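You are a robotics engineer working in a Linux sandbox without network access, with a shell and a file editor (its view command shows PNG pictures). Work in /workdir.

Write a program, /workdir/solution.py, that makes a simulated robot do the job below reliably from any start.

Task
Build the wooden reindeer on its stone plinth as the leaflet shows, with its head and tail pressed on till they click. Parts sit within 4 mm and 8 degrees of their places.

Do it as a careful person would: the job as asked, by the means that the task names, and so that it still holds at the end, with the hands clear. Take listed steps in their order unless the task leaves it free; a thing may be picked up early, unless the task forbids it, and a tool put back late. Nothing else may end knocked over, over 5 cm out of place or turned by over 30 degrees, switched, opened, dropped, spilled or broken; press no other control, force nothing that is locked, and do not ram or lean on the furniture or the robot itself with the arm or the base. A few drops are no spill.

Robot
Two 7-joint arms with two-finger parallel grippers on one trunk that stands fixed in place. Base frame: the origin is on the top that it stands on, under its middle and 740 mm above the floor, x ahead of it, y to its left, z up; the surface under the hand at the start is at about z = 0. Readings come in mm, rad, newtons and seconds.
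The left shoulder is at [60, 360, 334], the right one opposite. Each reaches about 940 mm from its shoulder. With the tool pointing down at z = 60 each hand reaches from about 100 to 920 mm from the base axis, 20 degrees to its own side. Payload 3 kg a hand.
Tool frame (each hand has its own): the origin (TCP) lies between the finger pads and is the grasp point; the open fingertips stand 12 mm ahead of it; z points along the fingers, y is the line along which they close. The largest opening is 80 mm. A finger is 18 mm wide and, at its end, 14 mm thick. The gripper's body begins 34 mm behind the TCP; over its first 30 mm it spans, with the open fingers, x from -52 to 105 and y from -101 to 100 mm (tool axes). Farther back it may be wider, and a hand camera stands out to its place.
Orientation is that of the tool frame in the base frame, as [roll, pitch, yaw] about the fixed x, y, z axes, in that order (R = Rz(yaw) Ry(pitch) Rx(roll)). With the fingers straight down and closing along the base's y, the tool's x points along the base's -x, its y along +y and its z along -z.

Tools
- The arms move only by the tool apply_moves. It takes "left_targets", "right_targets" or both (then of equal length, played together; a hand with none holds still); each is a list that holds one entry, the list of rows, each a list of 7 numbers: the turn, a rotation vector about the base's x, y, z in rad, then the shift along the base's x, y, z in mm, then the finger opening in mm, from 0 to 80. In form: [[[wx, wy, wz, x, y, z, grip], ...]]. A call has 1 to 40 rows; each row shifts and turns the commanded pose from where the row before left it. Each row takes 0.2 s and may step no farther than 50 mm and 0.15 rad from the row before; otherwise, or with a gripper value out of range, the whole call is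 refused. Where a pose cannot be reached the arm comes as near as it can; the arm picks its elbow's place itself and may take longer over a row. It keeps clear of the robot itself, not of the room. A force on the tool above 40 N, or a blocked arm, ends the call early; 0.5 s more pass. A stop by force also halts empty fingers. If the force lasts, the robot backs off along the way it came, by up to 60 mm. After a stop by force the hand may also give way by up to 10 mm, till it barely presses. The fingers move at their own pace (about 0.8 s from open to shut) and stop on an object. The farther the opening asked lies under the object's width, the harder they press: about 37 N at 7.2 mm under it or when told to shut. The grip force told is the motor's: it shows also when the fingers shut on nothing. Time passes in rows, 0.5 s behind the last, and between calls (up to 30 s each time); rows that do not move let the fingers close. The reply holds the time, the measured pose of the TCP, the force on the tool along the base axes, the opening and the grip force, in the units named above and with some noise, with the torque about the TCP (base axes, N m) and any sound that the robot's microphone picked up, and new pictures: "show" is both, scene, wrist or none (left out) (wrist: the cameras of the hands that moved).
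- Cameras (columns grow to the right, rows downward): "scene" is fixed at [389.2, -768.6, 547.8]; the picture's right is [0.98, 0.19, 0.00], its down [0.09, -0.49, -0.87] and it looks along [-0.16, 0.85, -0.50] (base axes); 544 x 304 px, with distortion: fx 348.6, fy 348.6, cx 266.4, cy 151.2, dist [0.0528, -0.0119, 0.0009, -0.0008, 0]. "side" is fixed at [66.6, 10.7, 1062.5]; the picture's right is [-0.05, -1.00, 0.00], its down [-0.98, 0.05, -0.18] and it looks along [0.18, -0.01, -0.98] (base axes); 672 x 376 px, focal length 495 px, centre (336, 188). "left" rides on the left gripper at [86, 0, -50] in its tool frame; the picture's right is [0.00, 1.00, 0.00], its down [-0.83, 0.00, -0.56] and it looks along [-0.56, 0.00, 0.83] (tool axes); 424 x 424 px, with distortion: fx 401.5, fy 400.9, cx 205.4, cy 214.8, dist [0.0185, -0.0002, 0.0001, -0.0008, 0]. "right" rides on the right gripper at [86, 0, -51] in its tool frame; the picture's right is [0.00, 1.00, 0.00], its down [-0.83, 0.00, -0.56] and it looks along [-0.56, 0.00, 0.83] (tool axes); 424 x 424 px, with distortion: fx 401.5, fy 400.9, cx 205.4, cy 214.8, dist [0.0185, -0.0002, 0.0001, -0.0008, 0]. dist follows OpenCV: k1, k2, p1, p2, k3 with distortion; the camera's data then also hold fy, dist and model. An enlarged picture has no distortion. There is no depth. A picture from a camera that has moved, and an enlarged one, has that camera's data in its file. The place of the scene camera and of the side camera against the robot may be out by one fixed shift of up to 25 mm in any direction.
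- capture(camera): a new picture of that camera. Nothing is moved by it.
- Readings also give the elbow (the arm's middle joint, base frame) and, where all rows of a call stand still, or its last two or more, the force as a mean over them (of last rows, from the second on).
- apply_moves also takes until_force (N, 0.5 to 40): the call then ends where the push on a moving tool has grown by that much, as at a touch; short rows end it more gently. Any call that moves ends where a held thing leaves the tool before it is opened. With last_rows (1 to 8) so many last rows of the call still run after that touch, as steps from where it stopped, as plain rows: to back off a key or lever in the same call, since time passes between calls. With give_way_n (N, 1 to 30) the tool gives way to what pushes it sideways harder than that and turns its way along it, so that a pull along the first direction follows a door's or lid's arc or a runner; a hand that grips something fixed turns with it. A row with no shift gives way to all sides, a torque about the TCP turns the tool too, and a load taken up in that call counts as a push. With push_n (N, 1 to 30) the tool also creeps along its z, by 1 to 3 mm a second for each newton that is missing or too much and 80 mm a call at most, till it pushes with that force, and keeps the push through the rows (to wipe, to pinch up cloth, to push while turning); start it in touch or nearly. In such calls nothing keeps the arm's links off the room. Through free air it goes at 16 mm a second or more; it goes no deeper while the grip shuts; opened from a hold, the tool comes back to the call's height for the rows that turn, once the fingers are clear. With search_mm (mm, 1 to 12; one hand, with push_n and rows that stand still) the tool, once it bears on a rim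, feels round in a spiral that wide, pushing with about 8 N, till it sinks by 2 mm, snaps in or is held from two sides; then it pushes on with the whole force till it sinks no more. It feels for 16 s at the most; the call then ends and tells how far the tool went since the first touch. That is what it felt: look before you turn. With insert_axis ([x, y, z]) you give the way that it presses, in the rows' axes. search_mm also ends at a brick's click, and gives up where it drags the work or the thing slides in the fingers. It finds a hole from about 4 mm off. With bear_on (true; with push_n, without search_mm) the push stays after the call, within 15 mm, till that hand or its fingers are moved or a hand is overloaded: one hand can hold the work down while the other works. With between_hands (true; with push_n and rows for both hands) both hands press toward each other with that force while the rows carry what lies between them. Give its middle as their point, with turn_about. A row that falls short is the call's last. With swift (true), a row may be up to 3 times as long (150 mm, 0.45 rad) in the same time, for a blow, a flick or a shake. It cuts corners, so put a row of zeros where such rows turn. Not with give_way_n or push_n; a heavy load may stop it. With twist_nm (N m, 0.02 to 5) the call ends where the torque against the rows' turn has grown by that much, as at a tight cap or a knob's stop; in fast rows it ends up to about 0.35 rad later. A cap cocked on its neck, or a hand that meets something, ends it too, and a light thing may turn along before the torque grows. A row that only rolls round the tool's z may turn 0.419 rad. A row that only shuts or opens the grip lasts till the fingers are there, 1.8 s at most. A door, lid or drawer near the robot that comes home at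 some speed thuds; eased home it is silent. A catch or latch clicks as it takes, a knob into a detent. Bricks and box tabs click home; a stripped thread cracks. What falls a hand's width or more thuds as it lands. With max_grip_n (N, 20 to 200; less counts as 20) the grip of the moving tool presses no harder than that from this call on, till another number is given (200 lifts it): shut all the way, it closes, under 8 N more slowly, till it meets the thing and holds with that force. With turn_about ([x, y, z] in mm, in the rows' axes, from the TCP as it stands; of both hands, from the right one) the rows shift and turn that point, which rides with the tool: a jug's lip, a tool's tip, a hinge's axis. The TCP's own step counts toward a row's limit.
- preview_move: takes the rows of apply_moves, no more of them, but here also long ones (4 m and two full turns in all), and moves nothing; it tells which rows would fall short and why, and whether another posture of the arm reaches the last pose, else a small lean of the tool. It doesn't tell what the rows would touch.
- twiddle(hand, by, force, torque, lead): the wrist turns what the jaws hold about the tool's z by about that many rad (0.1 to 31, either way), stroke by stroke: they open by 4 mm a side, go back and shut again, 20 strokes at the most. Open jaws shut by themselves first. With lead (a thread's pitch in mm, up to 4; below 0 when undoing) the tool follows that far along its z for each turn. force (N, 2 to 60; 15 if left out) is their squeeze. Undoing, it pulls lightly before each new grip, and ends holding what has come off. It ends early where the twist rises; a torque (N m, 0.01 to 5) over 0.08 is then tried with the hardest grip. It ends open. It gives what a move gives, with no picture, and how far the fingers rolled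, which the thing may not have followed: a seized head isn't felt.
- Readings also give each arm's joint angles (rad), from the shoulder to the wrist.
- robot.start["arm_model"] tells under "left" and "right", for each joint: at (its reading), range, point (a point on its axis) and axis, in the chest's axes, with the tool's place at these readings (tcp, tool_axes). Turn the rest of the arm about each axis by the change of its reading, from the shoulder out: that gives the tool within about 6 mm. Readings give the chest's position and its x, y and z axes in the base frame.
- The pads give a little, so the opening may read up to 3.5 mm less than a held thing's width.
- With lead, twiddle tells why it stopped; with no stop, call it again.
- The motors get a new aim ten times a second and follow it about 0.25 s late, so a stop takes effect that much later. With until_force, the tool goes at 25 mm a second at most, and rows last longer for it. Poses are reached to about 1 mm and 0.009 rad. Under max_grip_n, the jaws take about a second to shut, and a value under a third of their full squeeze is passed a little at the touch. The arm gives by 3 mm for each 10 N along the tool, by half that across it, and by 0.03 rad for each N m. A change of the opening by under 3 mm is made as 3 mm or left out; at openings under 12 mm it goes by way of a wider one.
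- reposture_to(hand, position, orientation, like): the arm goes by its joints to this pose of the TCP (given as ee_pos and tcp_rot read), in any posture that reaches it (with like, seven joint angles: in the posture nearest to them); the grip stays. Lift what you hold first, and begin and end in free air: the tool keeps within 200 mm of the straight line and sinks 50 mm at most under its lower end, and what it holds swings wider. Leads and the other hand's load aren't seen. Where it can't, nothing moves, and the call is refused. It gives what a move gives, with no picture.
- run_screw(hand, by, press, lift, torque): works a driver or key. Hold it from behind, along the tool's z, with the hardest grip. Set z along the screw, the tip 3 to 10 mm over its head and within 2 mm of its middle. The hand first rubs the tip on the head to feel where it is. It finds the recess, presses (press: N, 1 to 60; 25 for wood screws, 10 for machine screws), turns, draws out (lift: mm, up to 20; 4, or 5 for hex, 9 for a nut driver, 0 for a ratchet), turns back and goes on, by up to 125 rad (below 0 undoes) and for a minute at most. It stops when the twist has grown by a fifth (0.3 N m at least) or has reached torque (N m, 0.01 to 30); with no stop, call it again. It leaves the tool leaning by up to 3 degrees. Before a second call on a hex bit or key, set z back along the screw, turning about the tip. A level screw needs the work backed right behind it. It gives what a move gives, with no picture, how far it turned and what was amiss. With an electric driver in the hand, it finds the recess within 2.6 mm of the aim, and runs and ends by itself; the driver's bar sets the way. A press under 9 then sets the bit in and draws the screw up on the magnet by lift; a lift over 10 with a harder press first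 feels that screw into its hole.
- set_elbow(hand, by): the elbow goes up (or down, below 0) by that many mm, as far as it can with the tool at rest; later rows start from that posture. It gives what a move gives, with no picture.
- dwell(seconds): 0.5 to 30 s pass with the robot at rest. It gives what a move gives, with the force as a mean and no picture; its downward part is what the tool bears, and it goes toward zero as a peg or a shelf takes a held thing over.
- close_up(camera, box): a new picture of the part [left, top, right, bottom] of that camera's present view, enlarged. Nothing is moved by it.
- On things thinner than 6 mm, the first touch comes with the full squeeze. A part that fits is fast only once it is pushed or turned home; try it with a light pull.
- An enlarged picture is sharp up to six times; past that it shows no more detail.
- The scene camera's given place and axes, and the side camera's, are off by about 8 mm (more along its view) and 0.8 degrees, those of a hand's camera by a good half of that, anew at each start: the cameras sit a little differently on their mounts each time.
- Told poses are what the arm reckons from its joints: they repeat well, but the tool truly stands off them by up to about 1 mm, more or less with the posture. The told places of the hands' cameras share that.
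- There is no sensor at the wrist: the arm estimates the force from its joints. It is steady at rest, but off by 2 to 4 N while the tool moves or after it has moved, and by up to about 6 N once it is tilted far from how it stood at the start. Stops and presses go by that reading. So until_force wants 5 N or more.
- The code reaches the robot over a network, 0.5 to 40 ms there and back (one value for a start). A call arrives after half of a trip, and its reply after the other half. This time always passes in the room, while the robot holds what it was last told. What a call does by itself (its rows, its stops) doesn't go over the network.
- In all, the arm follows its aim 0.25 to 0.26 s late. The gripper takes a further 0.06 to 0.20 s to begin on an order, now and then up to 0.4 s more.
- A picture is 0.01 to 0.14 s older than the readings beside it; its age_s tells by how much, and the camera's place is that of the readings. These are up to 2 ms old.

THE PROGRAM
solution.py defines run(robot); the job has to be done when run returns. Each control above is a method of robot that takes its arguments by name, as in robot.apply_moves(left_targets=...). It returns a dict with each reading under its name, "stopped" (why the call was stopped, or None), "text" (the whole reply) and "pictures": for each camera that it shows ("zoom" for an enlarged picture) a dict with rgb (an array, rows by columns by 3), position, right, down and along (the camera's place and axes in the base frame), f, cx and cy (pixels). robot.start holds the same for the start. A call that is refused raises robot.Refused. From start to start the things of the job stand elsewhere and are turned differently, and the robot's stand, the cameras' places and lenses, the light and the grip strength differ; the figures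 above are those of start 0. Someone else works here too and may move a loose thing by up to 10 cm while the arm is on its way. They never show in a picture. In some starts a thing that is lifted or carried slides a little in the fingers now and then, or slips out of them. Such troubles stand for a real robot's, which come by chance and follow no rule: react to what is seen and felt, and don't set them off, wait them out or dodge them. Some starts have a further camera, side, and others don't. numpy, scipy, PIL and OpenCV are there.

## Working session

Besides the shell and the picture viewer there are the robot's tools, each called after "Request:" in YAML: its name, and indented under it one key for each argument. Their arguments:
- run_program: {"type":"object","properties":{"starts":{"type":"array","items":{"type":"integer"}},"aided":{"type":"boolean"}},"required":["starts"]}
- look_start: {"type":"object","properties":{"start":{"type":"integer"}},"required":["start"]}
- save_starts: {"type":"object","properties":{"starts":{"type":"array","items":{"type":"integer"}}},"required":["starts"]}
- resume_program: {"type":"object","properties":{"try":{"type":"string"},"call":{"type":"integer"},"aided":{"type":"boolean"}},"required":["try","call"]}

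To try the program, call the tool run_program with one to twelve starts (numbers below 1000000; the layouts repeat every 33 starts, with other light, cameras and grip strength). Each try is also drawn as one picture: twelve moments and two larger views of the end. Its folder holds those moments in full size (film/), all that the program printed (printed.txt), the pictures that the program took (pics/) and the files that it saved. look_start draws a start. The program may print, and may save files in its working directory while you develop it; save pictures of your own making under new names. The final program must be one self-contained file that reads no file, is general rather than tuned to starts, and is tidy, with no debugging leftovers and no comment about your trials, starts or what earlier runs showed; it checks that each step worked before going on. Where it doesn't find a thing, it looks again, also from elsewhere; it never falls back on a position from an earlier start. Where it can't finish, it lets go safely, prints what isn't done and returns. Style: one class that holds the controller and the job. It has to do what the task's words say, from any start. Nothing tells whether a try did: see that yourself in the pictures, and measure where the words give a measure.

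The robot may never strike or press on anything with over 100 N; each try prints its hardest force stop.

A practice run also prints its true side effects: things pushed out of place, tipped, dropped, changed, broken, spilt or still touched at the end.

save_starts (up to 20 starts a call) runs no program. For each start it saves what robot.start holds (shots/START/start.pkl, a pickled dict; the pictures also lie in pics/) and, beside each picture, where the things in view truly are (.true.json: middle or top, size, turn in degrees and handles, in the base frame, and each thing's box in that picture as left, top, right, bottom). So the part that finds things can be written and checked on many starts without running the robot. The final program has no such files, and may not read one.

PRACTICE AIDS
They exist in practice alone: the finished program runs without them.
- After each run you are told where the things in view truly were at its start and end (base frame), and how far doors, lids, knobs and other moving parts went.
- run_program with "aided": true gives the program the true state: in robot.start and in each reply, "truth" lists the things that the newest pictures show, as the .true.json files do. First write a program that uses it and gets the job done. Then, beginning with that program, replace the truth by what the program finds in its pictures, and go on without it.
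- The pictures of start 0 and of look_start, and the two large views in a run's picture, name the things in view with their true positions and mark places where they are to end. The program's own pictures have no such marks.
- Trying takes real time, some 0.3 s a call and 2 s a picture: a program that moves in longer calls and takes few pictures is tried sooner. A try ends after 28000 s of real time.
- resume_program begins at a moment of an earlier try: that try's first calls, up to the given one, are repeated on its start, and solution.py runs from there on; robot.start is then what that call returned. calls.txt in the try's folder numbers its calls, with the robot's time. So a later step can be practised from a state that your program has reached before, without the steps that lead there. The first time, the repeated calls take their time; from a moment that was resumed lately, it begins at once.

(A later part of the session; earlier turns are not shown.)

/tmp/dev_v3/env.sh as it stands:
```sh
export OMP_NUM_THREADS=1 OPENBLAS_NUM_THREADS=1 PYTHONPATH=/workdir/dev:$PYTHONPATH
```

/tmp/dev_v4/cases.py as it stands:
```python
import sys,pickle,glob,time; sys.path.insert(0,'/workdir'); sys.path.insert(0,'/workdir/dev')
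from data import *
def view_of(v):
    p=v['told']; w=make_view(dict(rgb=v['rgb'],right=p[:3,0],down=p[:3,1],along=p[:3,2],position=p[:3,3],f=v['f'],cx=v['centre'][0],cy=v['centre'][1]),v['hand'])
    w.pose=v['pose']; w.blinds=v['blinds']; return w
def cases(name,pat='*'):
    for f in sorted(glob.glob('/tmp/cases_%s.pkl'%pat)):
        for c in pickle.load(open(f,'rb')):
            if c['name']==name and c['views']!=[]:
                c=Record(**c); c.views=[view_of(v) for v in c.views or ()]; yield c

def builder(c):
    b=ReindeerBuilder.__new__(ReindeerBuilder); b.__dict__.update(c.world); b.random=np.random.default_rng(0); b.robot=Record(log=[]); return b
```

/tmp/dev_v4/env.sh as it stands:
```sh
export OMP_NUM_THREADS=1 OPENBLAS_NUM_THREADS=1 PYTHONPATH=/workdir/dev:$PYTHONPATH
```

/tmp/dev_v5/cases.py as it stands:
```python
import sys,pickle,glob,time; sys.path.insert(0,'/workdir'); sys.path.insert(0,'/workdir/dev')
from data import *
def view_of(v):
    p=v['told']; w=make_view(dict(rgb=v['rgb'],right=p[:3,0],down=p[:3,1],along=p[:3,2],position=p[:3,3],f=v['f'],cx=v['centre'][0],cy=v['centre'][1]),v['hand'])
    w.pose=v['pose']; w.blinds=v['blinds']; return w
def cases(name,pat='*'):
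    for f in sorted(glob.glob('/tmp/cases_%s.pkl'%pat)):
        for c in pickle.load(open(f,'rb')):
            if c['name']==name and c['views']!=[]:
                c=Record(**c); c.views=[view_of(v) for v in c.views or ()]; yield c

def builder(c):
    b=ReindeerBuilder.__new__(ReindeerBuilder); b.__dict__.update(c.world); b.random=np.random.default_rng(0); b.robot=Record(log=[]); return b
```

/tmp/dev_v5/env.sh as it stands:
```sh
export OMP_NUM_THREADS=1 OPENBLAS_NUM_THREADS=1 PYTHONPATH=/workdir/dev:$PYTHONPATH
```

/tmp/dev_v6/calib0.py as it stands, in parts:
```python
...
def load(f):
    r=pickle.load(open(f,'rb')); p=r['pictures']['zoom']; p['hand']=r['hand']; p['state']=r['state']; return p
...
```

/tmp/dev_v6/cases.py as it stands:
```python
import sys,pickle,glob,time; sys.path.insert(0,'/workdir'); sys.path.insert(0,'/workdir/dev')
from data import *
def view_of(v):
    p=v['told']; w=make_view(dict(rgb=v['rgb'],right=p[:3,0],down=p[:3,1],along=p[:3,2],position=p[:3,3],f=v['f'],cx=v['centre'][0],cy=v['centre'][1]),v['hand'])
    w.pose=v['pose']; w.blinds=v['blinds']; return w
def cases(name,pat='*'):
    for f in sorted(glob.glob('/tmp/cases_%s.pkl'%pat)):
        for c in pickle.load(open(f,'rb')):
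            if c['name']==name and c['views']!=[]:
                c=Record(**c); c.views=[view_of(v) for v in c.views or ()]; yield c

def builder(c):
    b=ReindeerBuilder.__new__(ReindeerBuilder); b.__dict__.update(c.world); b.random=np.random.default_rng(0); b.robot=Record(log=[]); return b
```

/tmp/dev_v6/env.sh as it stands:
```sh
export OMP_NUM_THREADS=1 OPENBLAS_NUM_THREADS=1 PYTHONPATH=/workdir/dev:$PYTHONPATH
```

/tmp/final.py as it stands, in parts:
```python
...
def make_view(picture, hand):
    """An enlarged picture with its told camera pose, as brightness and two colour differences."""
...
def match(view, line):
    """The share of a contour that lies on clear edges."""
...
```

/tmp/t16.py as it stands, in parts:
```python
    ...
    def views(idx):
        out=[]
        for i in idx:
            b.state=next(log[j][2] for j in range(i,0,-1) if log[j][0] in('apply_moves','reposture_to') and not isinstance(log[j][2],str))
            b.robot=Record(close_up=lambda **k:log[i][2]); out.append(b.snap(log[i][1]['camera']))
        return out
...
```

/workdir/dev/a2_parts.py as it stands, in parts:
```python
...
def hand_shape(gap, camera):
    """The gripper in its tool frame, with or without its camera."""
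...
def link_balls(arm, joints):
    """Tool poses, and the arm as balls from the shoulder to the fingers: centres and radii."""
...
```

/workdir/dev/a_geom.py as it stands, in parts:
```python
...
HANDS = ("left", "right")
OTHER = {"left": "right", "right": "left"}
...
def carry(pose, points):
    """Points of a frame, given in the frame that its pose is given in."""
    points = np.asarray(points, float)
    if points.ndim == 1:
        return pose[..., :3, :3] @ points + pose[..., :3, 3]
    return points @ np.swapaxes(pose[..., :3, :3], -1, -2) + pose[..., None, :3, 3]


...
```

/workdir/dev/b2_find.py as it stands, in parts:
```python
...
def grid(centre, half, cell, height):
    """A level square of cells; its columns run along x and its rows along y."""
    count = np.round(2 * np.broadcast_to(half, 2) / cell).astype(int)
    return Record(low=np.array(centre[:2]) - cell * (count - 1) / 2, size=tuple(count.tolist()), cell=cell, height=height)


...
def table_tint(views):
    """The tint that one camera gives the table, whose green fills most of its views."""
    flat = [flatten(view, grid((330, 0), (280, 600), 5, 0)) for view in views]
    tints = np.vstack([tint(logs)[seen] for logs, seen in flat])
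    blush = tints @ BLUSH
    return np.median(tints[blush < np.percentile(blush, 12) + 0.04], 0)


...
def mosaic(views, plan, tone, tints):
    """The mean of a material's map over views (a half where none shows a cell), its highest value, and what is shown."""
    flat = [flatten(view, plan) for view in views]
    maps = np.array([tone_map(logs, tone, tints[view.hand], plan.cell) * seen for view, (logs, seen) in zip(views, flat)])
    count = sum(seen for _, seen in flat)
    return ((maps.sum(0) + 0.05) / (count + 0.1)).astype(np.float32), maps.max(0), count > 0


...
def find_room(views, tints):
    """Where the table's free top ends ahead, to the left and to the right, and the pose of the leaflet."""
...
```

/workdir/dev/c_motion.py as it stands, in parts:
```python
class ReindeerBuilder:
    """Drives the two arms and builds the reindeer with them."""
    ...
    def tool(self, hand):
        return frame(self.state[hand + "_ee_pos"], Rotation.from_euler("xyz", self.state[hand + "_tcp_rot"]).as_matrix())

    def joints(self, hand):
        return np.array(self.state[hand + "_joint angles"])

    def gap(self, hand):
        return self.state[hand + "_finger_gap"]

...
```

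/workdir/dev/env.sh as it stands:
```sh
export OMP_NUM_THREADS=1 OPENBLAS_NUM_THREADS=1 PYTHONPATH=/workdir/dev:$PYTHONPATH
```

Request:
run_program:
  starts: [260,252,237,239,241]

```text
start 260: the program ran to its end; ended at 922 s after 552 calls; force stops 2, the hardest at 62 N; side effects: none; picture: runs/023_start260/film.png
truly, at the start (base frame, mm): stone plinth middle [336.0, -12.0, 11.0], turned -107.0 degrees; leg pair middle [200.0, 235.0, 53.0], turned -90.0 degrees; leg pair middle [44.0, 173.0, 8.0], turned 156.0 degrees; reindeer body middle [321.0, 315.0, 60.0], turned -18.0 degrees; red collar middle [115.0, -223.0, 6.0], turned 101.0 degrees; antler middle [331.0, -229.0, 44.0], turned -98.0 degrees; antler middle [323.0, -288.0, 44.0], turned -98.0 degrees; reindeer head middle [221.0, -300.0, 34.0], turned -98.0 degrees; white tail middle [294.0, -355.0, 26.0], turned -98.0 degrees; second reindeer parts board middle [305.0, -311.0, 13.0], turned -98.0 degrees; reindeer leaflet middle [552.0, 319.0, 133.0], turned -87.0 degrees
truly, at the end (base frame, mm): stone plinth middle [336.0, -12.0, 11.0], turned -107.0 degrees; leg pair middle [324.0, -51.0, 57.0], turned -107.0 degrees; leg pair middle [348.0, 26.0, 57.0], turned -108.0 degrees; reindeer body middle [336.0, -12.0, 134.0], turned -108.0 degrees; red collar middle [323.0, -53.0, 138.0], turned 25.0 degrees; antler middle [297.0, -42.0, 222.0], turned 72.0 degrees; antler middle [350.0, -60.0, 223.0], turned -108.0 degrees; reindeer head middle [318.0, -69.0, 180.0], turned -108.0 degrees; white tail middle [351.0, 34.0, 140.0], turned -114.0 degrees
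Stopped: the left arm met something on its way.
Stopped: the left arm met something on its way.

start 252: the program ran to its end; ended at 1035 s after 602 calls; force stops 0; side effects: none; picture: runs/023_start252/film.png
truly, at the start (base frame, mm): stone plinth middle [330.0, -64.0, 11.0], turned -23.0 degrees; leg pair middle [132.0, 156.0, 8.0], turned -69.0 degrees; leg pair middle [266.0, 219.0, 53.0], turned -90.0 degrees; reindeer body middle [341.0, 273.0, 60.0], turned -5.0 degrees; red collar middle [256.0, -309.0, 24.0], turned 54.0 degrees; antler middle [354.0, -327.0, 44.0], turned -76.0 degrees; antler middle [368.0, -386.0, 44.0], turned -76.0 degrees; reindeer head middle [277.0, -435.0, 34.0], turned -76.0 degrees; white tail middle [365.0, -458.0, 26.0], turned -76.0 degrees; second reindeer parts board middle [360.0, -413.0, 13.0], turned -76.0 degrees; reindeer leaflet middle [606.0, 244.0, 133.0], turned -90.0 degrees; first reindeer parts board middle [351.0, 234.0, 9.0], turned -90.0 degrees
truly, at the end (base frame, mm): stone plinth middle [330.0, -64.0, 11.0], turned -23.0 degrees; leg pair middle [293.0, -48.0, 57.0], turned 157.0 degrees; reindeer body middle [330.0, -63.0, 134.0], turned -23.0 degrees; red collar middle [370.0, -80.0, 138.0], turned -166.0 degrees; antler middle [356.0, -105.0, 222.0], turned 157.0 degrees; antler middle [378.0, -54.0, 223.0], turned -23.0 degrees; reindeer head middle [385.0, -87.0, 180.0], turned -23.0 degrees; white tail middle [286.0, -44.0, 140.0], turned 55.0 degrees

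start 237: the program ran to its end; ended at 762 s after 465 calls; force stops 0; side effects: none; picture: runs/023_start237/film.png
truly, at the start (base frame, mm): stone plinth middle [376.0, 26.0, 11.0], turned 169.0 degrees; leg pair middle [265.0, 347.0, 53.0], turned -90.0 degrees; leg pair middle [265.0, 417.0, 53.0], turned -90.0 degrees; reindeer body middle [394.0, 429.0, 60.0], turned -179.0 degrees; red collar middle [166.0, -243.0, 6.0], turned -17.0 degrees; antler middle [359.0, -168.0, 44.0], turned -84.0 degrees; antler middle [365.0, -227.0, 44.0], turned -84.0 degrees; reindeer head middle [269.0, -264.0, 34.0], turned -84.0 degrees; white tail middle [353.0, -299.0, 26.0], turned -84.0 degrees; reindeer leaflet middle [610.0, 321.0, 133.0], turned -91.0 degrees; second reindeer parts board middle [354.0, -254.0, 13.0], turned -84.0 degrees
truly, at the end (base frame, mm): stone plinth middle [377.0, 26.0, 11.0], turned 169.0 degrees; leg pair middle [337.0, 33.0, 57.0], turned 169.0 degrees; leg pair middle [416.0, 19.0, 57.0], turned -11.0 degrees; reindeer body middle [377.0, 25.0, 134.0], turned 169.0 degrees; red collar middle [335.0, 33.0, 138.0], turned -61.0 degrees; antler middle [342.0, 60.0, 222.0], turned -11.0 degrees; antler middle [332.0, 6.0, 222.0], turned 169.0 degrees; reindeer head middle [319.0, 37.0, 180.0], turned 169.0 degrees; white tail middle [424.0, 16.0, 140.0], turned -136.0 degrees

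start 239: the program ran to its end; ended at 685 s after 449 calls; force stops 1, the hardest at 85 N; side effects: none; picture: runs/023_start239/film.png
truly, at the start (base frame, mm): stone plinth middle [364.0, 177.0, 11.0], turned -104.0 degrees; leg pair middle [233.0, 433.0, 53.0], turned -97.0 degrees; leg pair middle [242.0, 502.0, 53.0], turned -97.0 degrees; reindeer body middle [419.0, 433.0, 60.0], turned -54.0 degrees; red collar middle [139.0, -183.0, 24.0], turned -158.0 degrees; antler middle [299.0, -30.0, 44.0], turned -93.0 degrees; antler middle [295.0, -90.0, 44.0], turned -93.0 degrees; reindeer head middle [195.0, -111.0, 34.0], turned -93.0 degrees; white tail middle [308.0, -285.0, 8.0], turned 173.0 degrees; reindeer leaflet middle [614.0, 429.0, 133.0], turned -88.0 degrees; first reindeer parts board middle [328.0, 506.0, 9.0], turned -97.0 degrees
truly, at the end (base frame, mm): stone plinth middle [364.0, 177.0, 11.0], turned -104.0 degrees; leg pair middle [355.0, 138.0, 57.0], turned -104.0 degrees; leg pair middle [374.0, 216.0, 57.0], turned -103.0 degrees; reindeer body middle [364.0, 177.0, 134.0], turned -104.0 degrees; red collar middle [354.0, 135.0, 138.0], turned 167.0 degrees; antler middle [381.0, 131.0, 222.0], turned -104.0 degrees; antler middle [327.0, 144.0, 222.0], turned 76.0 degrees; reindeer head middle [350.0, 119.0, 180.0], turned -104.0 degrees; white tail middle [375.0, 223.0, 140.0], turned 89.0 degrees
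Stopped: the left arm met something on its way.

start 241: the program ran to its end; ended at 727 s after 454 calls; force stops 0; side effects: none; picture: runs/023_start241/film.png
truly, at the start (base frame, mm): stone plinth middle [387.0, -60.0, 11.0], turned -160.0 degrees; leg pair middle [139.0, 205.0, 8.0], turned -78.0 degrees; leg pair middle [262.0, 305.0, 53.0], turned -90.0 degrees; reindeer body middle [394.0, 322.0, 60.0], turned -157.0 degrees; red collar middle [154.0, -210.0, 6.0], turned -19.0 degrees; antler middle [358.0, -247.0, 44.0], turned -84.0 degrees; antler middle [364.0, -307.0, 44.0], turned -84.0 degrees; reindeer head middle [268.0, -343.0, 34.0], turned -84.0 degrees; white tail middle [352.0, -378.0, 26.0], turned -84.0 degrees; reindeer leaflet middle [617.0, 207.0, 133.0], turned -91.0 degrees; second reindeer parts board middle [353.0, -333.0, 13.0], turned -84.0 degrees; first reindeer parts board middle [347.0, 320.0, 9.0], turned -90.0 degrees
truly, at the end (base frame, mm): stone plinth middle [387.0, -60.0, 11.0], turned -160.0 degrees; leg pair middle [425.0, -46.0, 57.0], turned 20.0 degrees; leg pair middle [350.0, -74.0, 57.0], turned 21.0 degrees; reindeer body middle [388.0, -60.0, 134.0], turned -159.0 degrees; red collar middle [348.0, -75.0, 138.0], turned 32.0 degrees; antler middle [340.0, -48.0, 223.0], turned 20.0 degrees; antler middle [360.0, -100.0, 223.0], turned -160.0 degrees; reindeer head middle [332.0, -81.0, 181.0], turned -160.0 degrees; white tail middle [433.0, -43.0, 140.0], turned -83.0 degrees
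```

```bash
cd /workdir; . dev/env.sh; python dev/sum.py 023_start260 023_start239; tail -qn1 runs/023*/trace.txt; cat > /tmp/t23.py <<'E'
from cases import *
np.set_printoptions(suppress=True,precision=2,linewidth=220)
for run in sys.argv[1:]:
    log=pickle.load(open('/workdir/runs/%s/log.pkl'%run,'rb')); b=ReindeerBuilder(Record(start=log[0][2]))
    for i,(n,k,r) in enumerate(log):
        if isinstance(r,str): continue
        if n=='reposture_to' and r['stopped'] and 'left the tool' not in r['stopped']:
            h=k['hand']; print(run,i,h,r['stopped'],'\n from',b.joints(h),b.tool(h)[:3,3],'\n to',np.array(k['like']),np.array(k['position']),'\n got',np.array(r[h+'_joint angles']),r[h+'_ee_pos'],'F',r[h+'_contact_force'],'T',r[h+'_wrist_torque'],'elbow',r[h+'_elbow'],'other',r[OTHER[h]+'_ee_pos'],r[OTHER[h]+'_contact_force'])
            q=np.linspace(b.joints(h),np.array(k['like']),21); T,c,rad=link_balls(b.arms[h],q)
            print('  xmax',(c[...,0]+rad).max(1).round()); print('  ymax',(c[...,1]+rad).max(1).round()); print('  zmin',(c[...,2]-rad).min(1).round())
            print('  share',((np.array(r[h+'_joint angles'])-q[0])@(q[-1]-q[0])/((q[-1]-q[0])**2).sum()).round(2))
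            print(r['text'][:600])
        if 'left_ee_pos' in r: b.state=r
E
python /tmp/t23.py 023_start260 023_start239
```

```text
== 023_start260
49 best_plan DETOUR right cost 9.3 w 43 hold [-8.3 0. 20.7] slant 31 30
68 lay_down laid at [490. -79. 8.] 
68 fit_part leg FALSE (9s)
89 route LOW left FAILED 
89 travel FAILED left [ 0.87 -0.14 0.42 2.85 -1.78 0.56 -2.18] (4s)
89 route LOW left FAILED 
89 travel FAILED left [ 0.87 -0.14 0.42 2.85 -1.78 0.56 -2.18] (4s)
99 route LOW left FAILED (4s)
99 travel FAILED left [ 1.41 0.31 -0.06 2.43 -1.03 0.95 -3.16] (6s)
STOP 121 reposture_to stopped (left hand): the force on the tool passed its limit at 62 N (the readings are from after the stop); the commanded pose i
140 search [334.4 -12.2 22.1] yaw 72.7 tilt 0.2 boards ['[268.3 318.6 18.6] yaw 85.8 tilt 0.0', '[ 303.1 -311.7 18.3] yaw 81.2 tilt 0.0']
STOP 170 reposture_to stopped (left hand): the force on the tool passed its limit at 53 N (the readings are from after the stop); the commanded pose i
179 lay_down laid at [490. -80. 53.] 
179 put_away PUT AWAY 
198 search [334.4 -12.2 22.1] yaw 72.7 tilt 0.2 boards ['[269.1 318.1 18.6] yaw 85.8 tilt 0.0', '[ 303.1 -311.7 18.3] yaw 81.2 tilt 0.0']
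373 route LOW right FAILED 
373 travel FAILED right [ 1.26 -0.85 -0.2 2.9 2.74 -0.46 -2.24] (4s)
407 inspect True right antler mid [ 321.3 -287.2 43.6] [ 302.3 -284.4 17.8] yaw -98.4 tilt 2.9 agree [0.55] (9s)
430 route LOW right FAILED (3s)
430 travel FAILED right [ 0.8 -0.78 0.81 2.91 2.74 -0.46 -2.18] (5s)
446 seen_on_seat seen agree [0.61] n 2 off [ 1.2 3.4 0.4 0.1 -0.3 0.2] 
real 1001 cpu 268 mem 459
== 023_start239
STOP 135 reposture_to stopped (left hand): the force on the tool passed its limit at 85 N (the readings are from after the stop); the commanded pose i
155 search [364.1 177.4 22.1] yaw 75.7 tilt 0.1 boards ['[329.2 508.1 18.3] yaw 81.8 tilt 0.1', '[ 278.8 -112.9 18.5] yaw 86.5 tilt 0.1']
328 measure True agree [0.57] n 2 inhand [-1. -0.1 0.4 -0.8 0.2 -0. ] off [ 0.3 -1.2 -0.7 -0. 0.9 38.5] 
335 measure True agree [0.61] n 3 inhand [-1.5 -0.2 0.2 -1.1 1.1 0.1] off [-0.1 -0.2 0. -0.5 -1.4 20.6] 
342 measure True agree [0.60] n 2 inhand [-1.9 0.1 0.2 -1.1 0.7 -0. ] off [-0.4 -0.6 0.1 0.4 -0.4 14. ] 
355 inspect True right antler mid [297.1 -91.5 44. ] [277.7 -90.1 18.3] yaw -94.0 tilt 3.3 agree [0.54] (11s)
375 measure True agree [0.59] n 2 inhand [-1.9 0.1 1. 1.1 0.2 -0.4] off [ 1.3 1.8 -2. -3.3 2.7 38.4] 
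381 measure True agree [0.61] n 3 inhand [-2. 0.2 0.8 0.7 -0. -0.3] off [ 0.2 -0. 0.5 0.3 0.4 20.9] 
388 measure True agree [0.62] n 2 inhand [-2. 0.2 0.7 0.7 0.5 -0.5] off [ 0.3 -0.2 0.2 0.4 0.3 14.2] 
real 744 cpu 183 mem 364
real 841 cpu 210 mem 352real 744 cpu 183 mem 364real 815 cpu 189 mem 446real 1163 cpu 319 mem 477real 1001 cpu 268 mem 459023_start260 121 left stopped (left hand): the force on the tool passed its limit at 62 N (the readings are from after the stop); the commanded pose is now the measured one 
 from [ 0.14  0.02  0.05  2.27  0.52  1.02 -2.82] [533.1 202.9 249.3] 
 to [ 0.41 -0.16  0.3   2.64 -0.11  1.28 -1.52] [293.64 193.71 188.22] 
 got [ 0.21 -0.08  0.13  2.38  0.32  1.06 -2.46] [465.7, 171.6, 245.0] F [4.5, 0.8, 2.9] T [0.03, 0.07, -0.24] elbow [113.9, 337.9, 655.0] other [461.9, -360.3, 571.3] [0.2, 1.1, -1.2]
  xmax [648. 635. 622. 610. 602. 595. 587. 578. 569. 559. 549. 539. 528. 516. 505. 493. 481. 468. 456. 443. 430.]
  ymax [491. 491. 491. 491. 491. 491. 490. 490. 490. 490. 489. 489. 489. 489. 488. 488. 488. 487. 487. 487. 486.]
  zmin [219. 216. 214. 212. 210. 209. 204. 198. 191. 186. 180. 175. 170. 165. 161. 157. 153. 150. 148. 145. 144.]
  share 0.29
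time_s: 225.6
left_ee_pos: [465.7, 171.6, 245.0]
left_tcp_rot: [3.112, 0.328, 0.531]
left_contact_force: [4.5, 0.8, 2.9]
left_wrist_torque: [0.03, 0.07, -0.24]
left_finger_gap: 79.9
left_grip_force: 0.1
left_joint angles: [0.215, -0.079, 0.126, 2.377, 0.321, 1.059, -2.456]
left_elbow: [113.9, 337.9, 655.0]
right_ee_pos: [461.9, -360.3, 571.3]
right_tcp_rot: [3.141, 0.245, 3.138]
right_contact_force: [0.2, 1.1, -1.2]
right_wrist_torque: [-0.26, 0.13, 0.17]
right_finger_gap: 51.8
right_grip_force: 0.1
right_joint angles: [0.005, -0.6, -0.003, 2.1, -0.003, 1.398, 0.005]
right_elbow: [-51.2, -361.
023_start260 170 left stopped (left hand): the force on the tool passed its limit at 53 N (the readings are from after the stop); the commanded pose is now the measured one 
 from [ 0.21  0.15  0.18  2.37  1.04  0.89 -2.5 ] [479.7  83.3 183.3] 
 to [ 0.21  0.36  0.22  2.31  0.96  0.93 -3.  ] [440.81  67.07 104.08] 
 got [ 0.22  0.29  0.22  2.36  1.    0.87 -2.91] [448.2, 70.9, 122.1] F [2.7, 0.2, 1.3] T [-0.1, 0.14, -0.04] elbow [219.0, 306.0, 614.2] other [325.9, -52.0, 105.6] [0.2, -0.2, -0.5]
  xmax [594. 593. 592. 591. 590. 588. 589. 589. 590. 591. 591. 592. 592. 593. 593. 593. 594. 594. 594. 594. 594.]
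  ymax [490. 490. 490. 490. 490. 490. 490. 490. 490. 490. 490. 490. 490. 490. 490. 490. 490. 490. 490. 490. 491.]
  zmin [146. 142. 138. 134. 130. 126. 122. 118. 114. 110. 106. 102.  98.  94.  90.  86.  82.  78.  74.  70.  67.]
  share 0.77
time_s: 320.9
left_ee_pos: [448.2, 70.9, 122.1]
left_tcp_rot: [2.744, 0.672, 0.471]
left_contact_force: [2.7, 0.2, 1.3]
left_wrist_torque: [-0.1, 0.14, -0.04]
left_finger_gap: 79.9
left_grip_force: 0.0
left_joint angles: [0.222, 0.286, 0.222, 2.356, 1.004, 0.871, -2.906]
left_elbow: [219.0, 306.0, 614.2]
right_ee_pos: [325.9, -52.0, 105.6]
right_tcp_rot: [-3.141, 0.264, -0.311]
right_contact_force: [0.2, -0.2, -0.5]
right_wrist_torque: [0.12, 0.18, 0.09]
right_finger_gap: 16.0
right_grip_force: 41.3
right_joint angles: [0.518, 0.115, 0.288, 2.613, 0.384, 0.571, -2.365]
right_elbow: [147.9, -28
023_start239 135 left stopped (left hand): the force on the tool passed its limit at 85 N (the readings are from after the stop); the commanded pose is now the measured one 
 from [-0.11 -0.13 -0.05  2.77  0.77  0.51  0.7 ] [447.8 404.7 155.7] 
 to [-0.15  0.05 -0.04  2.81  0.98  0.3   1.06] [409.45 446.56  87.43] 
 got [-0.14 -0.02 -0.06  2.8   0.88  0.39  1.02] [424.0, 437.0, 111.9] F [-5.8, 1.2, 8.0] T [-0.16, 0.2, -0.06] elbow [135.9, 376.0, 651.0] other [461.5, -359.6, 570.5] [-0.4, 0.8, 0.8]
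  xmax [541. 540. 539. 537. 536. 534. 532. 530. 528. 526. 524. 521. 518. 516. 513. 509. 506. 503. 499. 496. 492.]
  ymax [535. 536. 537. 538. 539. 540. 541. 542. 543. 543. 544. 545. 546. 546. 547. 548. 548. 549. 549. 550. 551.]
  zmin [130. 127. 124. 121. 118. 115. 112. 109. 106. 103. 100.  97.  94.  91.  88.  85.  82.  79.  76.  73.  70.]
  share 0.73
time_s: 213.9
left_ee_pos: [424.0, 437.0, 111.9]
left_tcp_rot: [-3.121, -0.312, -1.096]
left_contact_force: [-5.8, 1.2, 8.0]
left_wrist_torque: [-0.16, 0.2, -0.06]
left_finger_gap: 54.2
left_grip_force: 1.7
left_joint angles: [-0.14, -0.016, -0.061, 2.796, 0.878, 0.386, 1.023]
left_elbow: [135.9, 376.0, 651.0]
right_ee_pos: [461.5, -359.6, 570.5]
right_tcp_rot: [-3.14, 0.241, -3.139]
right_contact_force: [-0.4, 0.8, 0.8]
right_wrist_torque: [-0.25, 0.08, -0.21]
right_finger_gap: 80.0
right_grip_force: 0.1
right_joint angles: [-0.003, -0.6, 0.003, 2.101, 0.002, 1.401, -0.002]
right_elbow: [-50.
```

```bash
cd /workdir; . dev/env.sh; grep -n -B5 -A14 "STOP 135" runs/023_start239/trace.txt | cut -c1-250; head -12 runs/023_start239/trace.txt | cut -c1-200; cat > /tmp/t24.py <<'E'
from cases import *
import json,re
np.set_printoptions(suppress=True,precision=1,linewidth=220)
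for f in sorted(glob.glob('/workdir/runs/0[12][0-9]_*/log.pkl')):
    run=f.split('/')[3]
    log=pickle.load(open(f,'rb')); b=ReindeerBuilder(Record(start=log[0][2])); views=[]
    for n,k,r in log[1:40]:
        if isinstance(r,str): continue
        if n=='close_up':
            v=make_view(r['pictures']['zoom'],k['camera']); v.blinds=[(hand_shape(round(b.gap(h)),h!=k['camera']),b.tool(h),1.2 if h==k['camera'] else 2.) for h in HANDS]; views.append(v)
            if len(views)==8: break
        if 'left_ee_pos' in r: b.state=r
    pickle.dump(views and [dict(rgb=v.rgb,told=v.told,pose=v.pose,f=v.f,centre=v.centre,hand=v.hand,blinds=v.blinds) for v in views],open('/tmp/ov_%s.pkl'%run,'wb'))
    tints={h:table_tint([v for v in views if v.hand==h]) for h in HANDS}
    room=find_room(views,tints)
    s=int(run.split('start')[1]); 
    tr=[t for g in glob.glob('/workdir/shots/%d/pics/*.true.json'%(s%33)) for t in json.load(open(g))['things'] if 'leaflet' in t['name']]
    print(run,s%33,room.far,room.left,room.right,'sheet mid',carry(room.sheet,[97,0,0])[:2],round(np.degrees(np.arctan2(room.sheet[1,0],room.sheet[0,0]))),'layout true',tr and (tr[0]['centre'],tr[0]['yaw']+90))
E
timeout 570 python /tmp/t24.py
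```

```text
30-126 seen_on_seat: seen agree [0.89] n 2 off [-0.4  0.4 -0.3  0.6  0.3 -0.3] 
31-126 fit_part: DONE leg mid [354.1 138.6  57.1] rel [-40.  -0.   0.] yaw -0.4 tilt 0.0 t=195
32- (13s)
33-132 inspect: True left body mid [418.5 433.9  60.6] [418.5 433.6  19.1] yaw -54.3 tilt 0.3 agree [0.77] 
34-132 best_plan: left cost 1.7 w 42 hold [-3.8  0.  24.9] slant 15 15 goal [363.9 177.4  92.1] yaw -104.3 tilt 0.1 q [-0.14  0.24  0.02  2.71  1.3   0.24  0.8 ] [ 0.1  -0.09  0.46  2.85  0.81  0.4   1.12] 
35:     STOP 135 reposture_to stopped (left hand): the force on the tool passed its limit at 85 N (the readings are from after the stop); the commanded pose is now the measured one
36-     NOTE 135 [('stopped (left hand)', 'the force on the tool passed its limit at 85 N (the readings are from after the stop); the commanded pose is now the measured one')]
37-155 search: [364.1 177.4  22.1] yaw 75.7 tilt 0.1 boards ['[329.2 508.1  18.3] yaw 81.8 tilt 0.1', '[ 278.8 -112.9   18.5] yaw 86.5 tilt 0.1']
38-      body [360. 436.  61.] tilt 0 sc 0.77
39-      head [ 192. -111.   31.] tilt 1 sc 0.72
40-      antler [294. -91.  44.] tilt 3 sc 0.55
41-      antler [297. -31.  43.] tilt 3 sc 0.58
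42-      collar [ 135. -181.   14.] tilt 7 sc 0.74
43-      tail [ 308. -286.   10.] tilt 91 sc 0.82 (22s)
44-159 inspect: True left body mid [360.7 436.6  60. ] [360.4 436.7  18.5] yaw -41.5 tilt 0.4 agree [0.76] 
45-159 best_plan: left cost 3.5 w 20 hold [43.   0.8 59.9] slant 15 15 goal [363.9 177.4  92.1] yaw -104.3 tilt 0.1 q [-0.16  0.08 -0.02  2.77  0.32  0.53  0.38] [ 0.39 -0.07  0.24  2.65  0.15  0.81  0.25] 
46-172 pick: True gap 19.5 force [-0.3 -2.9 -2.6] shift [-1.87  0.39  0.17] agree [0.81] 
47-180 measure: True agree [0.89] n 2 inhand [-0.   0.  -0.   0.6 -0.9  0.8] off [-0.1 -0.2  0.2 -0.   1.  39.3] base [-0.   0.2 -0.1  0.5 -0.5 -0.1] 
48-186 measure: True agree [0.87] n 3 inhand [ 0.1  0.1 -0.1  0.1 -0.9  0.6] off [-0.1 -0.1  0.1 -0.3 -0.1 23.1] base [-0.1  0.3  0.1  0.3 -0.8  0.1] (3s)
49-194 measure: True agree [0.82] n 2 inhand [ 0.1  0.1 -0.1  0.2 -0.8  0.2] off [-0.4  0.2  0.1 -0.2  0.  15.8] base [-0.2  0.2  0.1  0.  -0.6  0. ] 
42 calibrate: True [364.1 177.4  22.1] yaw 75.7 tilt 0.1 agree [0.91 0.78 0.82 0.84 0.89 0.77 0.82 0.73] mounts [array([-0.05,  0.26,  0.74,  7.81, -3.07, -7.94]), array([-0.42, -0.53,  0.31,  2.23, -
42 survey: [364.1 177.4  22.1] yaw 75.7 tilt 0.1 boards ['[329.3 506.6  18.4] yaw 82.0 tilt 0.1', '[ 278.7 -114.5   18.5] yaw 86.5 tilt 0.1']
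      body [418. 432.  61.] tilt 0 sc 0.75
      leg [232. 435.  53.] tilt 0 sc 0.61
      leg [242. 504.  54.] tilt 1 sc 0.63
      head [ 193. -111.   31.] tilt 1 sc 0.71
      antler [295. -90.  42.] tilt 1 sc 0.62
      antler [297. -30.  42.] tilt 3 sc 0.62
      collar [ 138. -182.   22.] tilt 10 sc 0.73
      tail [ 307. -286.    9.] tilt 93 sc 0.81 (19s)
46 inspect: True left leg mid [242.3 503.4  53.9] [242.4 503.1  18.9] yaw 82.0 tilt 0.7 agree [0.70] (10s)
46 best_plan: left cost 2.9 w 16 hold [-0.   1.5 60.6] slant 30 30 goal [374.  216.1  22.1] yaw -104.3 tilt 0.1 q [ 0.79 -0.18 -1.38  2.92 -0.69  0.83 -0.08] [0.33 0.21 0.07 2.53 0.07 0.92 0.09] (3s)
012_start26 26 730.0 618.0 -638.0 sheet mid [622.8 228.8] 4 layout true ([620.0, 230.0, 133.0], 1.0)
013_start67 1 722.0 618.0 -590.0 sheet mid [619. 254.] 0 layout true ([615.0, 275.0, 133.0], 0.0)
013_start68 2 722.0 570.0 -638.0 sheet mid [623. 230.] 0 layout true ([621.0, 233.0, 133.0], -1.0)
013_start69 3 706.0 566.0 -630.0 sheet mid [614.9 198.6] -2 layout true ([619.0, 204.0, 133.0], -1.0)
013_start77 11 718.0 666.0 -538.0 sheet mid [619. 322.] 0 layout true ([618.0, 322.0, 133.0], -1.0)
015_start101 2 718.0 562.0 -638.0 sheet mid [619. 234.] 0 layout true ([621.0, 233.0, 133.0], -1.0)
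015_start102 3 718.0 562.0 -634.0 sheet mid [619. 202.] 0 layout true ([619.0, 204.0, 133.0], -1.0)
015_start114 15 718.0 562.0 -630.0 sheet mid [603. 254.] 0 layout true ([614.0, 251.0, 133.0], 1.0)
015_start117 18 714.0 614.0 -582.0 sheet mid [615. 274.] 0 layout true ([615.0, 275.0, 133.0], 0.0)
016_start134 2 714.0 570.0 -634.0 sheet mid [623. 226.] 0 layout true ([621.0, 233.0, 133.0], -1.0)
016_start135 3 714.0 562.0 -634.0 sheet mid [619. 206.] 0 layout true ([619.0, 204.0, 133.0], -1.0)
016_start147 15 730.0 562.0 -646.0 sheet mid [598.9 250.6] -2 layout true ([614.0, 251.0, 133.0], 1.0)
016_start150 18 714.0 614.0 -586.0 sheet mid [594.8 275.2] -4 layout true ([615.0, 275.0, 133.0], 0.0)
017_start152 20 722.0 562.0 -634.0 sheet mid [619. 226.] 0 layout true ([620.0, 228.0, 133.0], 0.0)
017_start154 22 714.0 714.0 -486.0 sheet mid [614.9 346.6] -2 layout true ([614.0, 343.0, 133.0], -2.0)
017_start158 26 722.0 622.0 -590.0 sheet mid [623. 234.] 0 layout true ([620.0, 230.0, 133.0], 1.0)
017_start160 28 730.0 606.0 -594.0 sheet mid [590.8 299.2] -4 layout true ([615.0, 297.0, 133.0], 0.0)
018_start168 3 722.0 562.0 -642.0 sheet mid [619. 218.] 0 layout true ([619.0, 204.0, 133.0], -1.0)
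018_start179 14 718.0 558.0 -634.0 sheet mid [615. 202.] 0 layout true ([618.0, 210.0, 133.0], 1.0)
018_start189 24 718.0 654.0 -534.0 sheet mid [598.8 311.2] -4 layout true ([615.0, 311.0, 133.0], 0.0)
018_start190 25 714.0 558.0 -638.0 sheet mid [615. 210.] 0 layout true ([615.0, 225.0, 133.0], 0.0)
019_start200 2 718.0 566.0 -638.0 sheet mid [619. 226.] 0 layout true ([621.0, 233.0, 133.0], -1.0)
019_start201 3 714.0 566.0 -634.0 sheet mid [618.9 206.6] -2 layout true ([619.0, 204.0, 133.0], -1.0)
019_start203 5 722.0 674.0 -542.0 sheet mid [623. 362.] 0 layout true ([625.0, 349.0, 133.0], 0.0)
019_start216 18 722.0 610.0 -590.0 sheet mid [606.9 282.6] -2 layout true ([615.0, 275.0, 133.0], 0.0)
019_start228 30 714.0 662.0 -530.0 sheet mid [622.9 365.4] 2 layout true ([591.0, 283.0, 133.0], -1.0)
019_start229 31 714.0 666.0 -530.0 sheet mid [615. 326.] 0 layout true ([619.0, 318.0, 133.0], 0.0)
020_start202 4 706.0 566.0 -634.0 sheet mid [614.9 233.4] 2 layout true ([620.0, 242.0, 133.0], 1.0)
020_start207 9 714.0 658.0 -534.0 sheet mid [615. 322.] 0 layout true ([615.0, 325.0, 133.0], 0.0)
020_start211 13 718.0 662.0 -538.0 sheet mid [606.5 407.9] -6 layout true ([606.0, 319.0, 133.0], -2.0)
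020_start215 17 714.0 570.0 -634.0 sheet mid [618.9 222.6] -2 layout true ([615.0, 225.0, 133.0], 0.0)
020_start222 24 718.0 666.0 -534.0 sheet mid [615. 314.] 0 layout true ([615.0, 311.0, 133.0], 0.0)
020_start230 32 718.0 614.0 -586.0 sheet mid [614.9 241.4] 2 layout true ([618.0, 268.0, 133.0], 1.0)
022_start231 0 718.0 666.0 -538.0 sheet mid [615. 326.] 0 layout true ([615.0, 325.0, 133.0], 0.0)
022_start238 7 726.0 562.0 -646.0 sheet mid [618.8 204.8] 4 layout true ([617.0, 199.0, 133.0], 2.0)
022_start243 12 726.0 566.0 -642.0 sheet mid [623. 246.] 0 layout true ([617.0, 247.0, 133.0], 1.0)
022_start247 16 722.0 666.0 -538.0 sheet mid [598.8 311.2] -4 layout true ([605.0, 306.0, 133.0], -1.0)
022_start250 19 722.0 762.0 -434.0 sheet mid [622.9 429.4] 2 layout true ([615.0, 434.0, 133.0], 2.0)
022_start254 23 718.0 570.0 -634.0 sheet mid [623. 210.] 0 layout true ([623.0, 209.0, 133.0], 0.0)
022_start258 27 710.0 662.0 -534.0 sheet mid [618.9 266.6] -2 layout true ([618.0, 269.0, 133.0], -1.0)
023_start237 6 726.0 662.0 -542.0 sheet mid [602.8 319.2] -4 layout true ([611.0, 320.0, 133.0], -1.0)
023_start239 8 714.0 746.0 -438.0 sheet mid [602.9 429.4] 2 layout true ([614.0, 429.0, 133.0], 2.0)
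023_start241 10 722.0 566.0 -638.0 sheet mid [618.9 206.6] -2 layout true ([617.0, 207.0, 133.0], -1.0)
023_start252 21 718.0 562.0 -638.0 sheet mid [594.8 243.2] -4 layout true ([606.0, 244.0, 133.0], 0.0)
023_start260 29 670.0 614.0 -590.0 sheet mid [658.5 432.1] 6 layout true ([552.0, 319.0, 133.0], 3.0)
```

```bash
cd /workdir; . dev/env.sh; python - <<'E'
import glob,re,numpy as np
for f in sorted(glob.glob('runs/0[12][0-9]_*/trace.txt')):
    L=open(f).read().split('\n'); last=None
    for i,l in enumerate(L):
        m=re.match(r'(\d+) inspect: True \w+ (\w+) mid \[([^\]]*)\]',l)
        if m: last=(m.group(2),np.array(m.group(3).split(),float))
        if re.match(r'\d+ pick: False',l) and last:
            nxt=next((re.match(r'(\d+) inspect: True \w+ (\w+) mid \[([^\]]*)\]',x) for x in L[i:] if re.match(r'(\d+) inspect: True',x)),None)
            print(f.split('/')[1],re.sub(r'\s+',' ',l)[:110],last[0],last[1], nxt and (np.array(nxt.group(3).split(),float)-last[1]).round())
E
```

```text
012_start26 152 pick: False gap 19.6 force [-0.3 -0.9 0. ] shift [ 1.6 -1.64 0.82] agree [0.68]  body [362.7 310.9  59.7] [-2. -2.  0.]
013_start68 215 pick: False gap 47.9 force [-0.3 1.9 1.7] shift [-0.96 0.42 1.1 ] agree [0.79]  collar [ 141.2 -233.1   16.7] [ 0.  0. -0.]
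013_start68 229 pick: False gap 47.9 force [-0.2 -0.4 2.5] shift [-1.69 -0.08 -0.61] agree [0.7]  collar [ 141.4 -233.    16.5] [0. 0. 0.]
013_start68 335 pick: False gap 79.7 force [ 0.5 -0.3 -0.3] shift [-0.19 0.05 0.83] agree [0.75]  head [ 200.9 -317.3   33.3] [ 0.  0. -0.]
015_start101 132 pick: False gap 0.0 force [-0.3 -0.3 -1.1] shift [ 2.16 -0.84 -0.54] agree [0.72]  leg [260.8 186.9  54.5] [-0. -1. -1.]
016_start134 181 pick: False gap 53.9 force [-0.8 -0.6 -0.3] shift [0. 0. 0.] agree [0.08]  body [321.9 305.7  61.2] [ -5. -68.  -0.]
016_start135 421 pick: False gap 51.8 force [-0.3 -0.5 -1.4] shift [1.97 0.64 0.27] agree [0.84]  tail [ 428.8 -185.6   10.4] [ 0. -0.  1.]
016_start135 436 pick: False gap 51.8 force [-1.1 -1.9 -0.2] shift [-1.67 -0. 0.05] agree [0.82]  tail [ 428.8 -185.7   11.1] [ 0.  1. -1.]
016_start135 449 pick: False gap 51.8 force [-0.9 -1.8 -0.2] shift [ 1.93 -0.37 0.32] agree [0.84]  tail [ 428.9 -184.4   10.3] [-0. -2.  1.]
016_start135 462 pick: False gap 51.8 force [-1.7 -0.9 -1. ] shift [-1.42 -0.13 -0.03] agree [0.82]  tail [ 428.7 -185.9   11.5] [-0.  2. -1.]
016_start135 476 pick: False gap 23.8 force [-1.2 -1.1 -0.1] shift [0.74 0.91 0.22] agree [0.84]  tail [ 428.6 -184.3   10.1] [ 0.  0. -0.]
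016_start135 495 pick: False gap 23.8 force [-1. 0.2 -1. ] shift [ 1.07 -2.41 0.47] agree [0.78]  tail [ 428.8 -184.1    9.7] [-0. -1.  1.]
016_start147 79 pick: False gap 55.9 force [-0.4 -0.4 -0.1] shift [0. 0. 0.] agree [0.18]  leg [ 589.3 -175.7   10.3] [-18.  54.  -1.]
016_start147 105 pick: False gap 9.9 force [ 2.4 -1.5 -0.2] shift [-0.28 -0.77 0.8 ] agree [0.85]  leg [ 570.9 -121.4    9.7] [5. 9. 1.]
016_start147 326 pick: False gap 44.1 force [-0.9 1. -0.8] shift [0.47 1.35 0.41] agree [0.67]  head [ 257.3 -349.4   33.4] [0. 1. 1.]
017_start152 256 pick: False gap 48.3 force [ 1.5 -1.2 0.7] shift [0. 0. 0.] agree [0.06]  collar [ 336.3 -452.7   23.3] [ 58. -24.   1.]
017_start154 342 pick: False gap 45.7 force [-1.3 -0.3 2.8] shift [0. 0. 0.] agree [0.09]  head [590.1   4.8  16.9] [61. 73. -0.]
017_start160 411 pick: False gap 80.1 force [-0.7 1.7 1.4] shift [-0.45 1.14 -0.79] agree [0.59]  head [ 277.3 -397.3   38.2] [-0.  2. -2.]
018_start168 62 pick: False gap 0.0 force [ 2.8 1.4 -0.1] shift [ 0.43 -0.63 0.79] agree [0.81]  leg [146.3 242.1   7.8] [6. 1. 0.]
018_start168 254 pick: False gap 28.0 force [-1.8 2.2 -0.8] shift [-0.81 1.28 0.84] agree [0.53]  body [382.5 163.8  39.8] [0. 0. 0.]
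018_start168 275 pick: False gap 28.0 force [ 1.2 1. -0.3] shift [-0.18 0.3 0.27] agree [0.53]  body [382.7 163.9  40.3] [-1.  0. -1.]
018_start168 290 pick: False gap 28.0 force [ 1.9 0.6 -1.2] shift [2.37 3.8 1.22] agree [0.43]  body [382.  164.2  39.1] [-0. -0.  0.]
018_start168 310 pick: False gap 28.0 force [-0.1 1.6 0.7] shift [ 1.07 -0.01 0.04] agree [0.43]  body [381.8 163.9  39.5] [ 1. -0.  1.]
018_start168 322 pick: False gap 32.1 force [0. 1.1 0. ] shift [0. 0. 0.] agree [0.37]  body [382.6 163.7  40.3] [-0.  0. -1.]
018_start168 331 pick: False gap 32.1 force [2.1 0.8 1.4] shift [0. 0. 0.] agree [0.40]  body [382.4 163.9  39.4] [-0. -0. -0.]
018_start168 341 pick: False gap 32.1 force [1.7 1. 0.6] shift [0. 0. 0.] agree [0.39]  body [382.2 163.7  39. ] [ 0. -0.  0.]
018_start168 351 pick: False gap 32.1 force [2.4 0.9 0.3] shift [0. 0. 0.] agree [0.38]  body [382.2 163.5  39.1] [-0.  0. -0.]
018_start168 361 pick: False gap 32.1 force [1. 0.2 0.2] shift [0. 0. 0.] agree [0.38]  body [382.  163.5  39. ] [0. 0. 0.]
018_start168 370 pick: False gap 32.1 force [2. 0.6 0.8] shift [0. 0. 0.] agree [0.37]  body [382.5 163.6  39.2] [-0.  0.  0.]
018_start168 380 pick: False gap 32.1 force [2.2 0. 0.6] shift [0. 0. 0.] agree [0.41]  body [382.  163.7  39.2] [-0.  0.  0.]
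018_start168 390 pick: False gap 32.1 force [1. 0.4 0.3] shift [0. 0. 0.] agree [0.35]  body [381.9 163.7  39.2] [ 0.  0. -0.]
018_start168 400 pick: False gap 32.1 force [1.8 0.4 1.2] shift [0. 0. 0.] agree [0.40]  body [382.  163.8  39. ] None
019_start200 75 pick: False gap 56.2 force [1.6 0.1 2.3] shift [0. 0. 0.] agree [0.04]  leg [ 550.1 -286.8    7.8] [-63. -31.  -0.]
019_start216 178 pick: False gap 0.0 force [ 0.2 -0.5 0.3] shift [ 0.75 0.39 -0.19] agree [0.77]  leg [326.5 227.   55.2] [ 0. -0.  0.]
019_start228 146 pick: False gap 54.0 force [ 0.3 -1.6 1.1] shift [0. 0. 0.] agree [0.06]  body [418.1 303.6  61.2] [ 4. 78. -0.]
019_start228 274 pick: False gap 46.8 force [ 0.6 -0.7 -1.3] shift [-0.14 0.15 0.16] agree [0.78]  head [ 257.2 -264.7   34.4] [ 0. -1. -0.]
020_start222 377 pick: False gap 29.0 force [-0.5 0.9 -1.6] shift [0. 0. 0.] agree [0.04]  tail [368.7 -94.2   8.5] [-86.  12.   0.]
020_start230 132 pick: False gap 0.0 force [ 0.1 1.3 -0.8] shift [ 0.36 -0.38 0.08] agree [0.74]  leg [261.8 256.7  53.3] [10.  0. 12.]
020_start230 337 pick: False gap 0.0 force [ 2.3 2.2 -1.5] shift [ 0.49 -0.37 -0.05] agree [0.78]  antler [ 335.1 -189.6   44.6] [ 20.  -1. -15.]
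022_start238 106 pick: False gap 23.0 force [-1.8 -2.7 -1.6] shift [-0.27 -2.81 0.12] agree [0.79]  leg [267.3 131.   16.5] [ -6. -28.  -9.]
022_start238 451 pick: False gap 0.0 force [-1.6 1.8 -3.2] shift [-0.4 0.05 0.09] agree [0.69]  antler [ 360.8 -322.2   43.7] [ 20.   1. -19.]
022_start238 554 pick: False gap 0.0 force [-2.7 0.8 -3.1] shift [-0.45 1.04 0.55] agree [0.76]  tail [ 461.1 -288.9   26.4] [ 96. -96. -18.]
023_start252 62 pick: False gap 0.0 force [ 1. 1.8 -2.9] shift [ 0.45 -2.43 0.17] agree [0.84]  leg [132.5 156.3   7.8] [-4. -2.  0.]
023_start252 224 pick: False gap 34.8 force [ 0. -0.4 0.1] shift [1.37 0.85 0.04] agree [0.81]  collar [ 254.9 -308.6   24. ] [-18. 595.  -0.]
```

```bash
cd /workdir; . dev/env.sh; rm -f /tmp/m.png; python - <<'E'
from cases import *
rows=[]
for run in ('023_start260','020_start211','019_start228'):
    vs=[view_of(v) for v in pickle.load(open('/tmp/ov_%s.pkl'%run,'rb'))]
    tints={h:table_tint([v for v in vs if v.hand==h]) for h in HANDS}
    plan = grid((400, 0), (500, 900), 4, 0)
    closed=1-mosaic(vs,plan,'open',tints)[1]
    im=cv2.cvtColor((closed*255).astype(np.uint8),cv2.COLOR_GRAY2BGR).transpose(1,0,2)[::-1,::-1]
    im=cv2.resize(np.ascontiguousarray(im),(763,424))
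    rows.append(np.hstack([v.rgb[...,::-1] for v in vs[:3]]+[im]))
cv2.imwrite('/tmp/m.png',cv2.resize(np.vstack(rows),None,fx=.8,fy=.8))
E
```

```text
(no output)
```

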